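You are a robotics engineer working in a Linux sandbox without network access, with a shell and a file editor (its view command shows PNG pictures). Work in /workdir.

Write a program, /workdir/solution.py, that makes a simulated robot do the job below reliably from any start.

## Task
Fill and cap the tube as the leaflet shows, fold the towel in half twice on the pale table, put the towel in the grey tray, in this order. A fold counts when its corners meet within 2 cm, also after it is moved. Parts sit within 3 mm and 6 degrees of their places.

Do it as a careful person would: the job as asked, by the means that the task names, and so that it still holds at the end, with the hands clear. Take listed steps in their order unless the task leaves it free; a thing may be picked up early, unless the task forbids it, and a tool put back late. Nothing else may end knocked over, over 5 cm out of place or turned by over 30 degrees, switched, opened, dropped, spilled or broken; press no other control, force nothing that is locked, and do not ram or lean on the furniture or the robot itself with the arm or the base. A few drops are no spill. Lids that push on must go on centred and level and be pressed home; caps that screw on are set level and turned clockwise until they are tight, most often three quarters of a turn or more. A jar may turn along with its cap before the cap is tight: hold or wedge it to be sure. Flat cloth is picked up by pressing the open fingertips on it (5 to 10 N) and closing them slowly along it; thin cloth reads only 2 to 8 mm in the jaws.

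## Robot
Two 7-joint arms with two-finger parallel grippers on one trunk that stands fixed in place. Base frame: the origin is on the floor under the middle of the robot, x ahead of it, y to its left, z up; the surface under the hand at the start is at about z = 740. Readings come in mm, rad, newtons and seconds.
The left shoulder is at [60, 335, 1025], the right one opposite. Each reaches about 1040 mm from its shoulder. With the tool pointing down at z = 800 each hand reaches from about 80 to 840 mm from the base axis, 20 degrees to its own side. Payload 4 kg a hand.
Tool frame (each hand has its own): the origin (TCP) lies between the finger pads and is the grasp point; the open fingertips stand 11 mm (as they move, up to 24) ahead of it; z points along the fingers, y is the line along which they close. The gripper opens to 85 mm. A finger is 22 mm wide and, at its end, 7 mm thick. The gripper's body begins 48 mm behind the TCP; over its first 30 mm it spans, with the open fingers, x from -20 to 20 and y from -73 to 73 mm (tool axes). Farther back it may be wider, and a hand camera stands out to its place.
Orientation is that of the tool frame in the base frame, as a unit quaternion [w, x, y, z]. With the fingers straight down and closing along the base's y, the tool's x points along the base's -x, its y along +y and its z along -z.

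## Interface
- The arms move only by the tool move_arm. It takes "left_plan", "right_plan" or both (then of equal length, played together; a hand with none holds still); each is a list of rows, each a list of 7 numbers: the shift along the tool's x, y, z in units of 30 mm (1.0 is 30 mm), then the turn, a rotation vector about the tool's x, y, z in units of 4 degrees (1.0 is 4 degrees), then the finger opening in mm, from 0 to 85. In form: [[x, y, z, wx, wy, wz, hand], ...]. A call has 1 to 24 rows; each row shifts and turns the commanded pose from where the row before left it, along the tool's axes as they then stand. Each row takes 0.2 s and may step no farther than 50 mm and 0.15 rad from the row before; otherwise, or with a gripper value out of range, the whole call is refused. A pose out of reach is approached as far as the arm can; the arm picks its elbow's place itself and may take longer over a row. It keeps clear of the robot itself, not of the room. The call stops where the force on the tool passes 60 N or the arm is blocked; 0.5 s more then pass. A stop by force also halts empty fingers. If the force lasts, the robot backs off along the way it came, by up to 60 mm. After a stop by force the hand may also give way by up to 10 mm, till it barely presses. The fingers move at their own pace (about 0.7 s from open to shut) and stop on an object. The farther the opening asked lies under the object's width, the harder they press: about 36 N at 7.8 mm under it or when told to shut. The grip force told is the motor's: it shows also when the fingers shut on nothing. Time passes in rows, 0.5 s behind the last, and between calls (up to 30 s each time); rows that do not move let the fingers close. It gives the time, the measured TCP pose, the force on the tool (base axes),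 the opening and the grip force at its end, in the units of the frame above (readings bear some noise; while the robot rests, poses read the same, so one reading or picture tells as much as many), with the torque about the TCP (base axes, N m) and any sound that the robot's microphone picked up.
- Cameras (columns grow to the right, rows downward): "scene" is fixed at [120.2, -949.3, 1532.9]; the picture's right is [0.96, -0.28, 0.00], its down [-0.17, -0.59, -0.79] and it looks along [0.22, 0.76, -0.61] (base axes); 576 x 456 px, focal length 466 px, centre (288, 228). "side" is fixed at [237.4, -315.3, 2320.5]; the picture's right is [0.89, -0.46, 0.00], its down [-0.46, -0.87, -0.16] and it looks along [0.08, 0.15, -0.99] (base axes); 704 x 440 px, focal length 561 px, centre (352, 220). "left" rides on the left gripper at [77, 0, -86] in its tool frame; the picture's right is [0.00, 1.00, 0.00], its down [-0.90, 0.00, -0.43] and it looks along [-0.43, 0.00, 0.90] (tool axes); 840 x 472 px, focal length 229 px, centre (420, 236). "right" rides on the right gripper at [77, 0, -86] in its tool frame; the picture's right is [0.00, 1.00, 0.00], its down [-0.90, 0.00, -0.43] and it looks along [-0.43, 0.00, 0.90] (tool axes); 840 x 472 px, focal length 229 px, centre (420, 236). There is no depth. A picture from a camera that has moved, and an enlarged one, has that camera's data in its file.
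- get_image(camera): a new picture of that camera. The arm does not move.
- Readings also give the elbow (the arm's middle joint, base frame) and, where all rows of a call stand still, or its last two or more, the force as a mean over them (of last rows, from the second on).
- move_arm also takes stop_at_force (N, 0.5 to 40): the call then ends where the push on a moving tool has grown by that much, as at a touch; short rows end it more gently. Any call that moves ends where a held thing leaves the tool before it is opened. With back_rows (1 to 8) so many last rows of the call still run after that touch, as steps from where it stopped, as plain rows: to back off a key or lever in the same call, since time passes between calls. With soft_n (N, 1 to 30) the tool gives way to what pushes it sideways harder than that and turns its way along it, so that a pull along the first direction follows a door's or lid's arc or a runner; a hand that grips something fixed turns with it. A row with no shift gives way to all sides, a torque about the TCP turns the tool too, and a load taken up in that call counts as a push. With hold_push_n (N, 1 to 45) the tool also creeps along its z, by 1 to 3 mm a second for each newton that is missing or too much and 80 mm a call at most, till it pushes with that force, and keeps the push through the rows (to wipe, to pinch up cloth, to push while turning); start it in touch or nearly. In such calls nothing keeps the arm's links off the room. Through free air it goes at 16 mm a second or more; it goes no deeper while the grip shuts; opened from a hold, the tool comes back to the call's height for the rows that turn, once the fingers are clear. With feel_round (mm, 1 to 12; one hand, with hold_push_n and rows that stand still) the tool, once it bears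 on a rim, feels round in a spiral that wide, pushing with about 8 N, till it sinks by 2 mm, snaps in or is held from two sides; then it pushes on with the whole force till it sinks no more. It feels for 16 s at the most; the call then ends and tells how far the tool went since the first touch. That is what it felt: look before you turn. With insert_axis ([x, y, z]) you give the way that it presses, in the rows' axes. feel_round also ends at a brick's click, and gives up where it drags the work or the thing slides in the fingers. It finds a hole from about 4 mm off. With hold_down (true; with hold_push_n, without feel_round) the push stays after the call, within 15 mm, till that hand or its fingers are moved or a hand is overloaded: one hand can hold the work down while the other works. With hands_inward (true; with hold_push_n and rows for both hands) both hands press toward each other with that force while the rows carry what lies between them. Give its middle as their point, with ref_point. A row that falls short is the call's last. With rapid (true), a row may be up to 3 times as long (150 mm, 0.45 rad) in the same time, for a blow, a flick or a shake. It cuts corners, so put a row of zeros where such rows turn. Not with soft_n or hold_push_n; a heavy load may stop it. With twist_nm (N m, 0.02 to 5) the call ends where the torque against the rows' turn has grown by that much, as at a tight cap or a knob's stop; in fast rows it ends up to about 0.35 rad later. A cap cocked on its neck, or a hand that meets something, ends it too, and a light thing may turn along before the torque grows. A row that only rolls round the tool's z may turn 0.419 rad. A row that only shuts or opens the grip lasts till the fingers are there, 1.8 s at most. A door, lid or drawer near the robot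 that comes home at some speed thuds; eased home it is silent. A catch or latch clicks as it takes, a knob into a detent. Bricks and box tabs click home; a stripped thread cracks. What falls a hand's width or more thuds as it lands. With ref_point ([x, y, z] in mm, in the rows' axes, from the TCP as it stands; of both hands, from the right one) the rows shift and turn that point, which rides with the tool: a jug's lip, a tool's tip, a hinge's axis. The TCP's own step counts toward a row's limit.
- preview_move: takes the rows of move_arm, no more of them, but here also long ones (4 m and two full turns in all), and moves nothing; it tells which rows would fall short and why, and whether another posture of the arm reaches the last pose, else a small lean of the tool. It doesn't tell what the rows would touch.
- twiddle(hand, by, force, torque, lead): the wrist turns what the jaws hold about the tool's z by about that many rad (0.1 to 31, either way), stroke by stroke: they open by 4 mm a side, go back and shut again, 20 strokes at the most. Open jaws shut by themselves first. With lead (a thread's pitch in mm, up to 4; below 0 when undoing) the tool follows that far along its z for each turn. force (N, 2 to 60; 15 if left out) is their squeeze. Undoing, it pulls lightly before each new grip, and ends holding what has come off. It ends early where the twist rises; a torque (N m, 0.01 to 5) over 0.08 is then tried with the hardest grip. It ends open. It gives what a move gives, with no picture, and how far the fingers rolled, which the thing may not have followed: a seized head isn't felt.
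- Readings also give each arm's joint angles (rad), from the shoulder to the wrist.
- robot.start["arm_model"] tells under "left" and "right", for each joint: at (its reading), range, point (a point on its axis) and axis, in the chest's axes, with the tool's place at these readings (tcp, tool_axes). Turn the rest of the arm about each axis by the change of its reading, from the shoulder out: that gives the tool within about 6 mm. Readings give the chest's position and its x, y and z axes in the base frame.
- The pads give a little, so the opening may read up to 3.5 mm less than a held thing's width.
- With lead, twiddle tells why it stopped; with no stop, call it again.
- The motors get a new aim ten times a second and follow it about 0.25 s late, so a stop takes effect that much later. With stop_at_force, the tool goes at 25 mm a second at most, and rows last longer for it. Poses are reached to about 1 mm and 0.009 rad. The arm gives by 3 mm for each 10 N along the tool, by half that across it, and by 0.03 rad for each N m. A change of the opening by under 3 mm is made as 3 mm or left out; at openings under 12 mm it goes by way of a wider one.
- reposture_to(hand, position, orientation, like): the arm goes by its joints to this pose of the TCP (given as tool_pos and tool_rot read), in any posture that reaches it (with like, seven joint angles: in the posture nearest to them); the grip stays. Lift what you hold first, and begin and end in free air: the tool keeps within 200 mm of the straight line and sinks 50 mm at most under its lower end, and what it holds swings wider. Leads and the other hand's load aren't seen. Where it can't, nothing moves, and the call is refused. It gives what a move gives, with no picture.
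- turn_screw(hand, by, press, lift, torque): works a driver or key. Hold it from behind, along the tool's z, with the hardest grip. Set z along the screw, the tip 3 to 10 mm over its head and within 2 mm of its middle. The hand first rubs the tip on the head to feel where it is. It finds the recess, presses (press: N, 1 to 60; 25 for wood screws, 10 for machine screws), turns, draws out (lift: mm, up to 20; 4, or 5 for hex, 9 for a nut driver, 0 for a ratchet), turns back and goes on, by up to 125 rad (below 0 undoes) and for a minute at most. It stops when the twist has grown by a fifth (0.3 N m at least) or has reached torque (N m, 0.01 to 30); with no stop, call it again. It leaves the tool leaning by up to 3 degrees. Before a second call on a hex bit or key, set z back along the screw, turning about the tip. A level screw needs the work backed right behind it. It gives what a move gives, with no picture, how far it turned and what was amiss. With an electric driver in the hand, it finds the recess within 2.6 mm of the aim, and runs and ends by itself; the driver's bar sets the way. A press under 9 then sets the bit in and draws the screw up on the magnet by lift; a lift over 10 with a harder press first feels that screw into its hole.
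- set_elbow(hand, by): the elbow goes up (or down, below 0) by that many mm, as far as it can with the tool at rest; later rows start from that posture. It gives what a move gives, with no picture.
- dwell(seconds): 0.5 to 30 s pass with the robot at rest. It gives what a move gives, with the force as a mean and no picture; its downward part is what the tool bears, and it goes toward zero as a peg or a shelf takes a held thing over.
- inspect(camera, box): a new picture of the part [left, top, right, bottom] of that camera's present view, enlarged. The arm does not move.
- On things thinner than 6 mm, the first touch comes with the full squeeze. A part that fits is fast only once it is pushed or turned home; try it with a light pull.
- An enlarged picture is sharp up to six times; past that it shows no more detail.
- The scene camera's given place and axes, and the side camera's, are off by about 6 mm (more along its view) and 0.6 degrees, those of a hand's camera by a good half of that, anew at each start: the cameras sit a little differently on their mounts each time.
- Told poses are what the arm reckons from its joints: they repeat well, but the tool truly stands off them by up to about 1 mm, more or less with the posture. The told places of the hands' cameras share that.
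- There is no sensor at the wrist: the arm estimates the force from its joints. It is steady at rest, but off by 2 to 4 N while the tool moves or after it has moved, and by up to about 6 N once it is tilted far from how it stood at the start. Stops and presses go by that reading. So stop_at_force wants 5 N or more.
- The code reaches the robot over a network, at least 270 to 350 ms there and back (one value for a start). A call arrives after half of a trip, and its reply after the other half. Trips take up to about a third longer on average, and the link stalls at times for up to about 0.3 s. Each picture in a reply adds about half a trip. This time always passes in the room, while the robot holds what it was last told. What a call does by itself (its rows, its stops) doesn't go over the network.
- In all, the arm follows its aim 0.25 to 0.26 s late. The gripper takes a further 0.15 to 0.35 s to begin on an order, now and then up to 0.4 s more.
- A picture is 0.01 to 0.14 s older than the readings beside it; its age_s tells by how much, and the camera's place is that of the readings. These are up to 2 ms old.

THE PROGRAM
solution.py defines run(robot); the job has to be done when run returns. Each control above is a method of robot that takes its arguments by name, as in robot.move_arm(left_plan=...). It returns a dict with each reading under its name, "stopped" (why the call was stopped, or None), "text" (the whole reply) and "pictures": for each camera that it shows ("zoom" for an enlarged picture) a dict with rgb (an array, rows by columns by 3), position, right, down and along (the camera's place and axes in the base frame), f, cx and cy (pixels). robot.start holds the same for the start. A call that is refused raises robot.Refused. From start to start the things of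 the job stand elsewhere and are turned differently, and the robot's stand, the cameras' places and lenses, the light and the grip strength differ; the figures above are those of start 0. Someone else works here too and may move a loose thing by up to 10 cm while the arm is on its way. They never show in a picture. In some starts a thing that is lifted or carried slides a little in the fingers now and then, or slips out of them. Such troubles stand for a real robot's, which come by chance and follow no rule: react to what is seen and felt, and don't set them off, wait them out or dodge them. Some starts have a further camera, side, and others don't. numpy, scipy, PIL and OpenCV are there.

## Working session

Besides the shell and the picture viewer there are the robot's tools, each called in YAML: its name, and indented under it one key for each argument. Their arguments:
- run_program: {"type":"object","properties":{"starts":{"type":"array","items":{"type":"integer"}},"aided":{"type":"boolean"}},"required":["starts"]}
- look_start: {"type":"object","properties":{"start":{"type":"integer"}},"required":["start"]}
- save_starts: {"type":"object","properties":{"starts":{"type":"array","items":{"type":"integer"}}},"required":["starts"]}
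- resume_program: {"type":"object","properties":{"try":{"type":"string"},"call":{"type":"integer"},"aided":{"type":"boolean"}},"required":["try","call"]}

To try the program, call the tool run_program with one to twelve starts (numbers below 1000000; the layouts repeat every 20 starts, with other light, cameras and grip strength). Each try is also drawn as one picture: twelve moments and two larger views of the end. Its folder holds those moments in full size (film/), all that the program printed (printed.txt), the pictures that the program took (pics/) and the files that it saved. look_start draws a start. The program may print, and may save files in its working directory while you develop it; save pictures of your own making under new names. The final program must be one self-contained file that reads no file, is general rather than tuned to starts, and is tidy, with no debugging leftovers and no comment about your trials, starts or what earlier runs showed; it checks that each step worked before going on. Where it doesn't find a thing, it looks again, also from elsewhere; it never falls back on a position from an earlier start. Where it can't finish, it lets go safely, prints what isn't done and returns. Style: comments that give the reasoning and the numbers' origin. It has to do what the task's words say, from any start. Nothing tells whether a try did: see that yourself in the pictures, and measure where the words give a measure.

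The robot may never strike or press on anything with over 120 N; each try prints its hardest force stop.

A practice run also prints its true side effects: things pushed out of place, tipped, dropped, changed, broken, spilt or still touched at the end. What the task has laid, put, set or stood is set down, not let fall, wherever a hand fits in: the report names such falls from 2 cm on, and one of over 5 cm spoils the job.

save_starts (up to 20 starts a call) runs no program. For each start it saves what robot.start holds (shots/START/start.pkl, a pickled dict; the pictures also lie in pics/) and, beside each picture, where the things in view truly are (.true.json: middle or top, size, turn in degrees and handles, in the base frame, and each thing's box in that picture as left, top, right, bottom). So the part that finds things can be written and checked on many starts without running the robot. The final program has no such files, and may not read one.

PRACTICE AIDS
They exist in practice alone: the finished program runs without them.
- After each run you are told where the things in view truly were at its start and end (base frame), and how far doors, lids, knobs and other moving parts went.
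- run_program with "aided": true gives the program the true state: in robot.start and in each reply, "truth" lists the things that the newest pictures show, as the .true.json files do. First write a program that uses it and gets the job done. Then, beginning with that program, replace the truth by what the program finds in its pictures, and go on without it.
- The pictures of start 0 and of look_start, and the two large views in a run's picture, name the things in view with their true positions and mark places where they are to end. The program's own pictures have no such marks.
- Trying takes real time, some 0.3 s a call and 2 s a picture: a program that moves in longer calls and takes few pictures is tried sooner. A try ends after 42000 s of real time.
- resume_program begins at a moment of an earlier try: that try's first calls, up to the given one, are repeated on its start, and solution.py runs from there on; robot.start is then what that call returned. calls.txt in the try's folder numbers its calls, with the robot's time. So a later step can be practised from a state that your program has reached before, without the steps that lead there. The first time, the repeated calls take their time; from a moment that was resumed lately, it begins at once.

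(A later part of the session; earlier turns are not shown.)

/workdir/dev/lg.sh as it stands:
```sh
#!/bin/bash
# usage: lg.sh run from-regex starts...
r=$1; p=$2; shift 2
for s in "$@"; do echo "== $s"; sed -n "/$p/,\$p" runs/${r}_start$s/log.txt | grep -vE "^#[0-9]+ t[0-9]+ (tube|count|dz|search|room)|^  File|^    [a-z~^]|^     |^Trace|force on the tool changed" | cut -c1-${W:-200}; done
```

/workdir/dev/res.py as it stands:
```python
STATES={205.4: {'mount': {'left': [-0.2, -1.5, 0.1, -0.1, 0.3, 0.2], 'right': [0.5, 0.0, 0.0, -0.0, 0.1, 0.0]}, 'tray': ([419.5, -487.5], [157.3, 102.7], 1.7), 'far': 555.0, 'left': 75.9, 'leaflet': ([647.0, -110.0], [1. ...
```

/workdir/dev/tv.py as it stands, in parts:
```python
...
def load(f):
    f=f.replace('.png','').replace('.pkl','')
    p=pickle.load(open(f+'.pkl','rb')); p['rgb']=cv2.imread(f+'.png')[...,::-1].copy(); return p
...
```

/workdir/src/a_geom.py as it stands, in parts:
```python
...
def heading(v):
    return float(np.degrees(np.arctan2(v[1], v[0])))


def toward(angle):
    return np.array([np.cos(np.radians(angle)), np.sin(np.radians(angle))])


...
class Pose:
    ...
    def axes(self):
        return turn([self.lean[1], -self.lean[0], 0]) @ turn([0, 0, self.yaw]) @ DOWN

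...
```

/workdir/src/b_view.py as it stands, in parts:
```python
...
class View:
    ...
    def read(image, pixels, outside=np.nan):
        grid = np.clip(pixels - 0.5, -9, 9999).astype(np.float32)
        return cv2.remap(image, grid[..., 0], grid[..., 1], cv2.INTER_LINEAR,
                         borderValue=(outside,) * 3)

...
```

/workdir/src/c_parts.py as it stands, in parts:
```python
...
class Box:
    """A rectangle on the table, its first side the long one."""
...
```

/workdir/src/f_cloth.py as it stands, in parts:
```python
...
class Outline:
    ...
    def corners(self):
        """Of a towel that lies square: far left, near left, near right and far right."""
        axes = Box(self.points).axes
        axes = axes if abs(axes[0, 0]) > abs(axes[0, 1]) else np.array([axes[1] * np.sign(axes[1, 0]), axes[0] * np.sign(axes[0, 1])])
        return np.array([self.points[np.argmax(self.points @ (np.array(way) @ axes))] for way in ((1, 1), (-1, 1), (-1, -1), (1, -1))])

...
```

```bash
cd /workdir && ls shots | tr '\n' ' '; ls shots/0 shots/0/pics; python - <<'E'
import json,glob
T=json.load(open(glob.glob('shots/0/pics/*scene.true.json')[0]))
T=T if isinstance(T,list) else T.get('things',T)
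for t in T: print({k:v for k,v in t.items() if k not in('box',)})
E
```

```text
0 1 10 11 12 13 14 15 16 17 18 19 2 3 4 5 6 7 8 9 shots/0:
pics
start.pkl

shots/0/pics:
000_left.json
000_left.png
000_left.true.json
000_right.json
000_right.png
000_right.true.json
000_scene.json
000_scene.png
000_scene.true.json
000_side.json
000_side.png
000_side.true.json
{'name': 'clear tube', 'centre': [503.0, 201.0, 837.0], 'size': [75.0, 75.0, 179.0], 'yaw': -99.0, 'tilt': 0, 'foot_top_z': [748.0, 927.0]}
{'name': 'practice shuttle', 'centre': [294.0, 255.0, 790.0], 'size': [63.0, 60.0, 85.0], 'yaw': 95.0, 'tilt': 0, 'foot_top_z': [748.0, 833.0]}
{'name': 'practice shuttle', 'centre': [372.0, 285.0, 790.0], 'size': [63.0, 60.0, 85.0], 'yaw': -165.0, 'tilt': 0, 'foot_top_z': [748.0, 833.0]}
{'name': 'practice shuttle', 'centre': [462.0, 306.0, 790.0], 'size': [63.0, 60.0, 85.0], 'yaw': -138.0, 'tilt': 0, 'foot_top_z': [748.0, 833.0]}
{'name': 'practice shuttle', 'centre': [403.0, 163.0, 790.0], 'size': [63.0, 60.0, 85.0], 'yaw': 95.0, 'tilt': 0, 'foot_top_z': [748.0, 833.0]}
{'name': 'pull cap', 'centre': [299.0, 153.0, 761.0], 'size': [82.0, 82.0, 27.0], 'yaw': 95.0, 'tilt': 0, 'foot_top_z': [748.0, 775.0]}
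{'name': 'towel', 'centre': [338.0, -124.0, 761.0], 'corners': [[274.0, -55.0, 752.0], [237.0, -187.0, 753.0], [440.0, -260.0, 754.0], [388.0, -33.0, 751.0]], 'top_z': 800.0, 'own_corners': [[247.0, -118.0, 743.0], [323.0, -68.0, 743.0], [306.0, -39.0, 774.0], [440.0, -260.0, 754.0]], 'lies_open': 0.25}
{'name': 'pale table', 'top': [615.0, -125.0, 740.0], 'size': [1330.0, 830.0], 'yaw': -90.0}
{'name': 'grey tray', 'top': [419.0, -487.0, 744.0], 'size': [200.0, 310.0], 'yaw': 91.0}
{'name': 'shuttle board', 'centre': [398.0, 213.0, 746.0], 'size': [190.0, 310.0, 12.0], 'yaw': -85.0, 'tilt': 0, 'foot_top_z': [740.0, 752.0]}
{'name': 'tube leaflet', 'centre': [743.0, -179.0, 873.0], 'size': [420.0, 193.0, 265.0], 'yaw': -89.0, 'tilt': 0, 'foot_top_z': [740.0, 1005.0]}
```

```bash
cd /workdir && W=220 dev/lg.sh 031 'lane' 0; cat dev/mkres.py; cat dev/tv.py
```

```text
== 0
#82 t205 lane 555.0 75.9
#83 t208 @down | 337,53,3 328,-222,0 357,-226,19 366,37,20 | l 367,28,22 w4.0/35 r 358,-218,23 w3.6/35
#85 t211 @FOLD1 | 337,53,2 327,-222,0 329,-234,3 336,37,8
   #89 left hand out of reach, approached as far as the arm can: row 1
#92 t224 corners [557.  36.] [339.7  47.7] [ 334.3 -234.1] [ 544.3 -236.2]
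#98 t240 @pinched left right | 338,32,6 333,-212,0 336,-223,3 336,35,21 | l 358,31,3 w6.4/28 r 540,23,2 w13.2/35
#99 t242 @lifted left right | 337,32,36 332,-206,0 334,-218,3 333,34,51 | l 357,32,33 w6.0/25 r 538,24,31 w12.8/35
#101 t245 @lying left <332,-222 a91 r191/158 C> | 332,-57,114 332,-206,0 334,-218,3 328,-57,130
#102 t245 @lying right <558,-217 a89 r144/226 C> | 332,-57,114 332,-206,0 334,-218,3 328,-57,130
#104 t248 @lying left <330,-222 a89 r134/177 C> | 331,-123,70 332,-206,0 334,-218,3 327,-123,86
#105 t248 @lying right <559,-216 a89 r157/125 C> | 331,-123,70 332,-206,0 334,-218,3 327,-123,86
#106 t252 @down | 332,-175,33 332,-207,0 334,-218,3 328,-175,48 | l 351,-175,30 w5.6/26 r 537,-170,28 w12.8/35
#108 t256 @FOLD2 | 333,-207,18 332,-207,0 333,-219,4 327,-214,12 MAX 12
#112 t268 corners [553.3 -85.9] [336.2 -81.7] [ 331.5 -210.8] [ 553.7 -212.4]
#117 t285 @pinched right | 337,-198,39 338,-202,4 335,-210,27 335,-205,31 | r 355,-159,7 w15.9/32
#118 t286 @lifted right | 333,-199,69 341,-205,31 338,-213,56 332,-208,56 | r 352,-161,36 w14.4/26
#119 t290 @hanging | 466,-186,260 472,-193,222 470,-201,245 462,-194,245 | l 401,260,302 w70.0/0 r 483,-148,227 w14.4/27
#122 t298 @over | 533,-518,235 539,-525,197 538,-533,220 529,-527,220
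#123 t302 @down | 323,-523,57 326,-529,18 326,-538,43 320,-532,42 | l 401,260,302 w70.0/0 r 340,-484,23 w14.4/26
#126 t308 @TRAY | 290,-531,21 290,-532,4 292,-545,7 288,-537,15 MAX 14
#130 t317 @TRAY in 8 | 290,-528,27 289,-530,4 293,-536,7 289,-531,17 MAX 9
#131 t318 @TRAY out | 289,-530,21 289,-531,4 292,-542,8 289,-535,15 MAX 12
#132 t320 @TRAY in 14 | 290,-524,31 290,-525,4 293,-531,7 289,-525,16 MAX 8
#133 t321 @TRAY out | 288,-527,21 288,-528,4 292,-539,7 288,-533,15 MAX 13
#134 t323 @TRAY in 20 | 289,-518,27 289,-519,4 293,-525,8 289,-520,15 MAX 8
#135 t324 @TRAY out | 287,-521,21 287,-521,4 292,-531,8 288,-526,15 MAX 11
#136 t327 @TRAY in 26 | 287,-511,23 286,-512,4 291,-519,8 288,-514,15 MAX 9
#137 t328 @TRAY out | 286,-514,21 285,-515,4 290,-525,8 287,-519,15 MAX 12
"""usage: mkres.py dir:call:stage[:k=v,...] ...  -> dev/res.py (states for resuming, keyed by the robot's time)"""
import pickle,sys,re,numpy as np,os
src=''.join(open('/workdir/src/'+f).read() for f in ('a_geom.py',))
exec(src)
out={}
for a in sys.argv[1:]:
    d,call,stage=a.split(':')[:3]; call=int(call)
    L=pickle.load(open(f'runs/{d}/log.pkl','rb')); txt=open(f'runs/{d}/log.txt').read()
    m=re.search(r'^STATE (.*)$',txt,re.M)
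    if m: st=eval(m.group(1)); n0=st['n']
    else:
        n0=0; T={}
        for n,kw,r in L[:call]:
            for t in r.get('truth',[]): T[t['name']]=t
        num=lambda s:[float(x) for x in re.findall(r'-?\d+\.?\d*',s)]
        ms=re.findall(r'mount (.*)',txt); ml,mr=num(ms[0]),num(ms[-1]); ln=num(re.findall(r'lane (.*)',txt)[-1])
        b=T['shuttle board']
        st=dict(mount=dict(left=ml[:6],right=mr[:6]),tray=(mr[6:8],mr[8:10],mr[10]),far=ln[0],left=ln[1],leaflet=(ln[2:4],ln[4:6]),
                board=(b['centre'][:2],[155,95],b['yaw']+90),tube=T['clear tube']['centre'],yaw=dict(left=0.,right=0.),opening=dict(left=85.,right=85.))
    for n,kw,r in L[:call-n0]:
        for h in HANDS:
            if h+'_plan' in kw:
                st['opening'][h]=kw[h+'_plan'][-1][6]; st['yaw'][h]-=4*sum(row[5] for row in kw[h+'_plan']) if not r['stopped'] else 0
            if h+'_tool_rot' in r:
                w,x,y,z=r[h+'_tool_rot']; st['yaw'][h]=Pose.of(r[h+'_tool_pos'],Rotation.from_quat([x,y,z,w]).as_matrix(),st['yaw'][h]).yaw
    r=L[call-n0-1][2]; st['n']=call; st['stage']=stage
    out[round(r['time_s'],1)]=st; print(a,r['time_s'],st['yaw'],st['opening'])
open('dev/res.py','w').write('STATES=%r\n'%out)
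import sys,glob,pickle,json
exec(open('/workdir/src/a_geom.py').read()+open('/workdir/src/b_view.py').read()+open('/workdir/src/c_parts.py').read()+open('/workdir/src/d_arms.py').read()+open('/workdir/src/f_cloth.py').read())
def load(f):
    f=f.replace('.png','').replace('.pkl','')
    p=pickle.load(open(f+'.pkl','rb')); p['rgb']=cv2.imread(f+'.png')[...,::-1].copy(); return p
def draw(view,rings,k=2):
    im=cv2.resize(view.rgb,None,fx=k,fy=k,interpolation=cv2.INTER_CUBIC)
    for r in rings:
        if r.view is view:
            for u in view.pixels(r.points)*k: cv2.circle(im,(int(u[0]),int(u[1])),1,(255,0,255),-1)
    return im
```

```bash
cd /workdir && cat > dev/lanes.py <<'E'
exec(open('/workdir/dev/tv.py').read())
def box(c,half,a): return Box(np.array(c)+np.array(half)*[[1,1],[1,-1],[-1,-1],[-1,1]]@np.array([toward(a),toward(a+90)]))
for s in range(20):
    T={}
    for f in glob.glob(f'/workdir/shots/{s}/pics/*.true.json'):
        L=json.load(open(f)); L=L if isinstance(L,list) else L.get('things',L)
        for t in L: T[t['name']]=t
    b=T['shuttle board']; B=box(b['centre'][:2],[155,95],b['yaw']+90)
    t=T['grey tray']; R=box(t['top'][:2],[160,105],t['yaw']+90)
    tube=T['clear tube']['centre']
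    left=min(B.corners[:,1].min()-15,tube[1]-125,130)
    tb=T['pale table']
    lf=T['tube leaflet']
    print(s,'left %d'%left,'right edge %d'%(left-308),'tray left %d'%R.corners[:,1].max(),'gap %d'%(left-308-R.corners[:,1].max()),'tray',t['top'][:2],round(heading(R.axes[0])),'tube',tube[:2],T['clear tube']['tilt'],'near',tb['top'][0]-tb['size'][1]/2,'leaf',lf['centre'][:2],lf['yaw'],'towel',np.int32(T['towel']['own_corners'][3][:2]), [k for k in T if k not in('clear tube','practice shuttle','pull cap','towel','pale table','grey tray','shuttle board','tube leaflet')])
E
python dev/lanes.py
```

```text
0 left 76 right edge -232 tray left -379 gap 147 tray [419.0, -487.0] 1 tube [503.0, 201.0] 0 near 200.0 leaf [743.0, -179.0] -89.0 towel [ 440 -260] []Traceback (most recent call last):
  File "/workdir/dev/lanes.py", line 13, in <module>
    lf=T['tube leaflet']
       ~^^^^^^^^^^^^^^^^
KeyError: 'tube leaflet'
```

```bash
cd /workdir && sed -i "s/lf=T\['tube leaflet'\]/lf=T.get('tube leaflet',dict(centre=[0,0],yaw=0))/" dev/lanes.py && python dev/lanes.py
```

```text
0 left 76 right edge -232 tray left -379 gap 147 tray [419.0, -487.0] 1 tube [503.0, 201.0] 0 near 200.0 leaf [743.0, -179.0] -89.0 towel [ 440 -260] []
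1 left -20 right edge -328 tray left -398 gap 70 tray [384.0, -503.0] 0 tube [470.0, 105.0] 12 near 200.0 leaf [0, 0] 0 towel [ 448 -313] []Traceback (most recent call last):
  File "/workdir/dev/lanes.py", line 9, in <module>
    t=T['grey tray']; R=box(t['top'][:2],[160,105],t['yaw']+90)
                            ~^^^^^^^
KeyError: 'top'
```

```bash
cd /workdir && sed -i "s/t\['top'\]\[:2\]/t.get('top',t.get('centre'))[:2]/g" dev/lanes.py && python dev/lanes.py
```

```text
0 left 76 right edge -232 tray left -379 gap 147 tray [419.0, -487.0] 1 tube [503.0, 201.0] 0 near 200.0 leaf [743.0, -179.0] -89.0 towel [ 440 -260] []
1 left -20 right edge -328 tray left -398 gap 70 tray [384.0, -503.0] 0 tube [470.0, 105.0] 12 near 200.0 leaf [0, 0] 0 towel [ 448 -313] []
2 left 34 right edge -274 tray left -374 gap 100 tray [400.0, -482.0] 1 tube [493.0, 159.0] 0 near 200.0 leaf [0, 0] 0 towel [ 507 -269] []
3 left 2 right edge -306 tray left -399 gap 93 tray [427.0, -510.0] -2 tube [545.0, 127.0] 0 near 250.0 leaf [0, 0] 0 towel [ 530 -229] []
4 left 48 right edge -260 tray left -353 gap 93 tray [403.0, -485.0] 10 tube [510.0, 173.0] 0 near 200.0 leaf [0, 0] 0 towel [ 518 -307] []
5 left 71 right edge -237 tray left -314 gap 77 tray [440.0, -438.0] 7 tube [523.0, 196.0] 0 near 250.0 leaf [0, 0] 0 towel [ 492 -188] []
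6 left 19 right edge -289 tray left -369 gap 80 tray [380.0, -477.0] 1 tube [522.0, 144.0] 0 near 200.0 leaf [780.0, -74.0] -107.0 towel [ 591 -231] []
7 left 91 right edge -217 tray left -337 gap 120 tray [473.0, -445.0] 1 tube [546.0, 216.0] 0 near 250.0 leaf [0, 0] 0 towel [ 619 -211] []
8 left 98 right edge -210 tray left -323 gap 113 tray [424.0, -439.0] 4 tube [563.0, 223.0] 0 near 250.0 leaf [774.0, -102.0] -103.0 towel [ 550 -137] []
9 left 78 right edge -230 tray left -343 gap 113 tray [475.0, -448.0] 0 tube [529.0, 203.0] 0 near 250.0 leaf [0, 0] 0 towel [ 566 -194] []
10 left 21 right edge -287 tray left -378 gap 91 tray [387.0, -510.0] -10 tube [473.0, 146.0] 0 near 200.0 leaf [0, 0] 0 towel [ 520 -211] []
11 left 50 right edge -258 tray left -404 gap 146 tray [398.0, -515.0] -2 tube [514.0, 175.0] 0 near 200.0 leaf [698.0, -207.0] -90.0 towel [ 559 -293] []
12 left 28 right edge -280 tray left -415 gap 135 tray [390.0, -526.0] -2 tube [497.0, 153.0] 0 near 200.0 leaf [731.0, -89.0] -98.0 towel [ 414 -272] []
13 left 130 right edge -178 tray left -355 gap 177 tray [424.0, -471.0] -4 tube [543.0, 262.0] 0 near 250.0 leaf [0, 0] 0 towel [ 588 -160] []
14 left -8 right edge -316 tray left -381 gap 65 tray [387.0, -486.0] 0 tube [449.0, 117.0] 12 near 200.0 leaf [684.0, -75.0] -79.0 towel [ 597 -256] []
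15 left 11 right edge -297 tray left -360 gap 63 tray [411.0, -484.0] -7 tube [523.0, 136.0] 0 near 200.0 leaf [734.0, -19.0] -86.0 towel [ 520 -237] []
16 left 2 right edge -306 tray left -393 gap 87 tray [381.0, -509.0] 4 tube [504.0, 127.0] 0 near 200.0 leaf [763.0, -55.0] -85.0 towel [ 520 -284] []
17 left 117 right edge -191 tray left -261 gap 70 tray [451.0, -383.0] 6 tube [552.0, 242.0] 0 near 250.0 leaf [0, 0] 0 towel [ 626 -115] []
18 left 36 right edge -272 tray left -387 gap 115 tray [401.0, -498.0] -2 tube [522.0, 161.0] 0 near 200.0 leaf [725.0, -63.0] -80.0 towel [ 490 -209] []
19 left 54 right edge -254 tray left -343 gap 89 tray [392.0, -486.0] -15 tube [474.0, 179.0] 0 near 200.0 leaf [0, 0] 0 towel [ 560 -228] []
```

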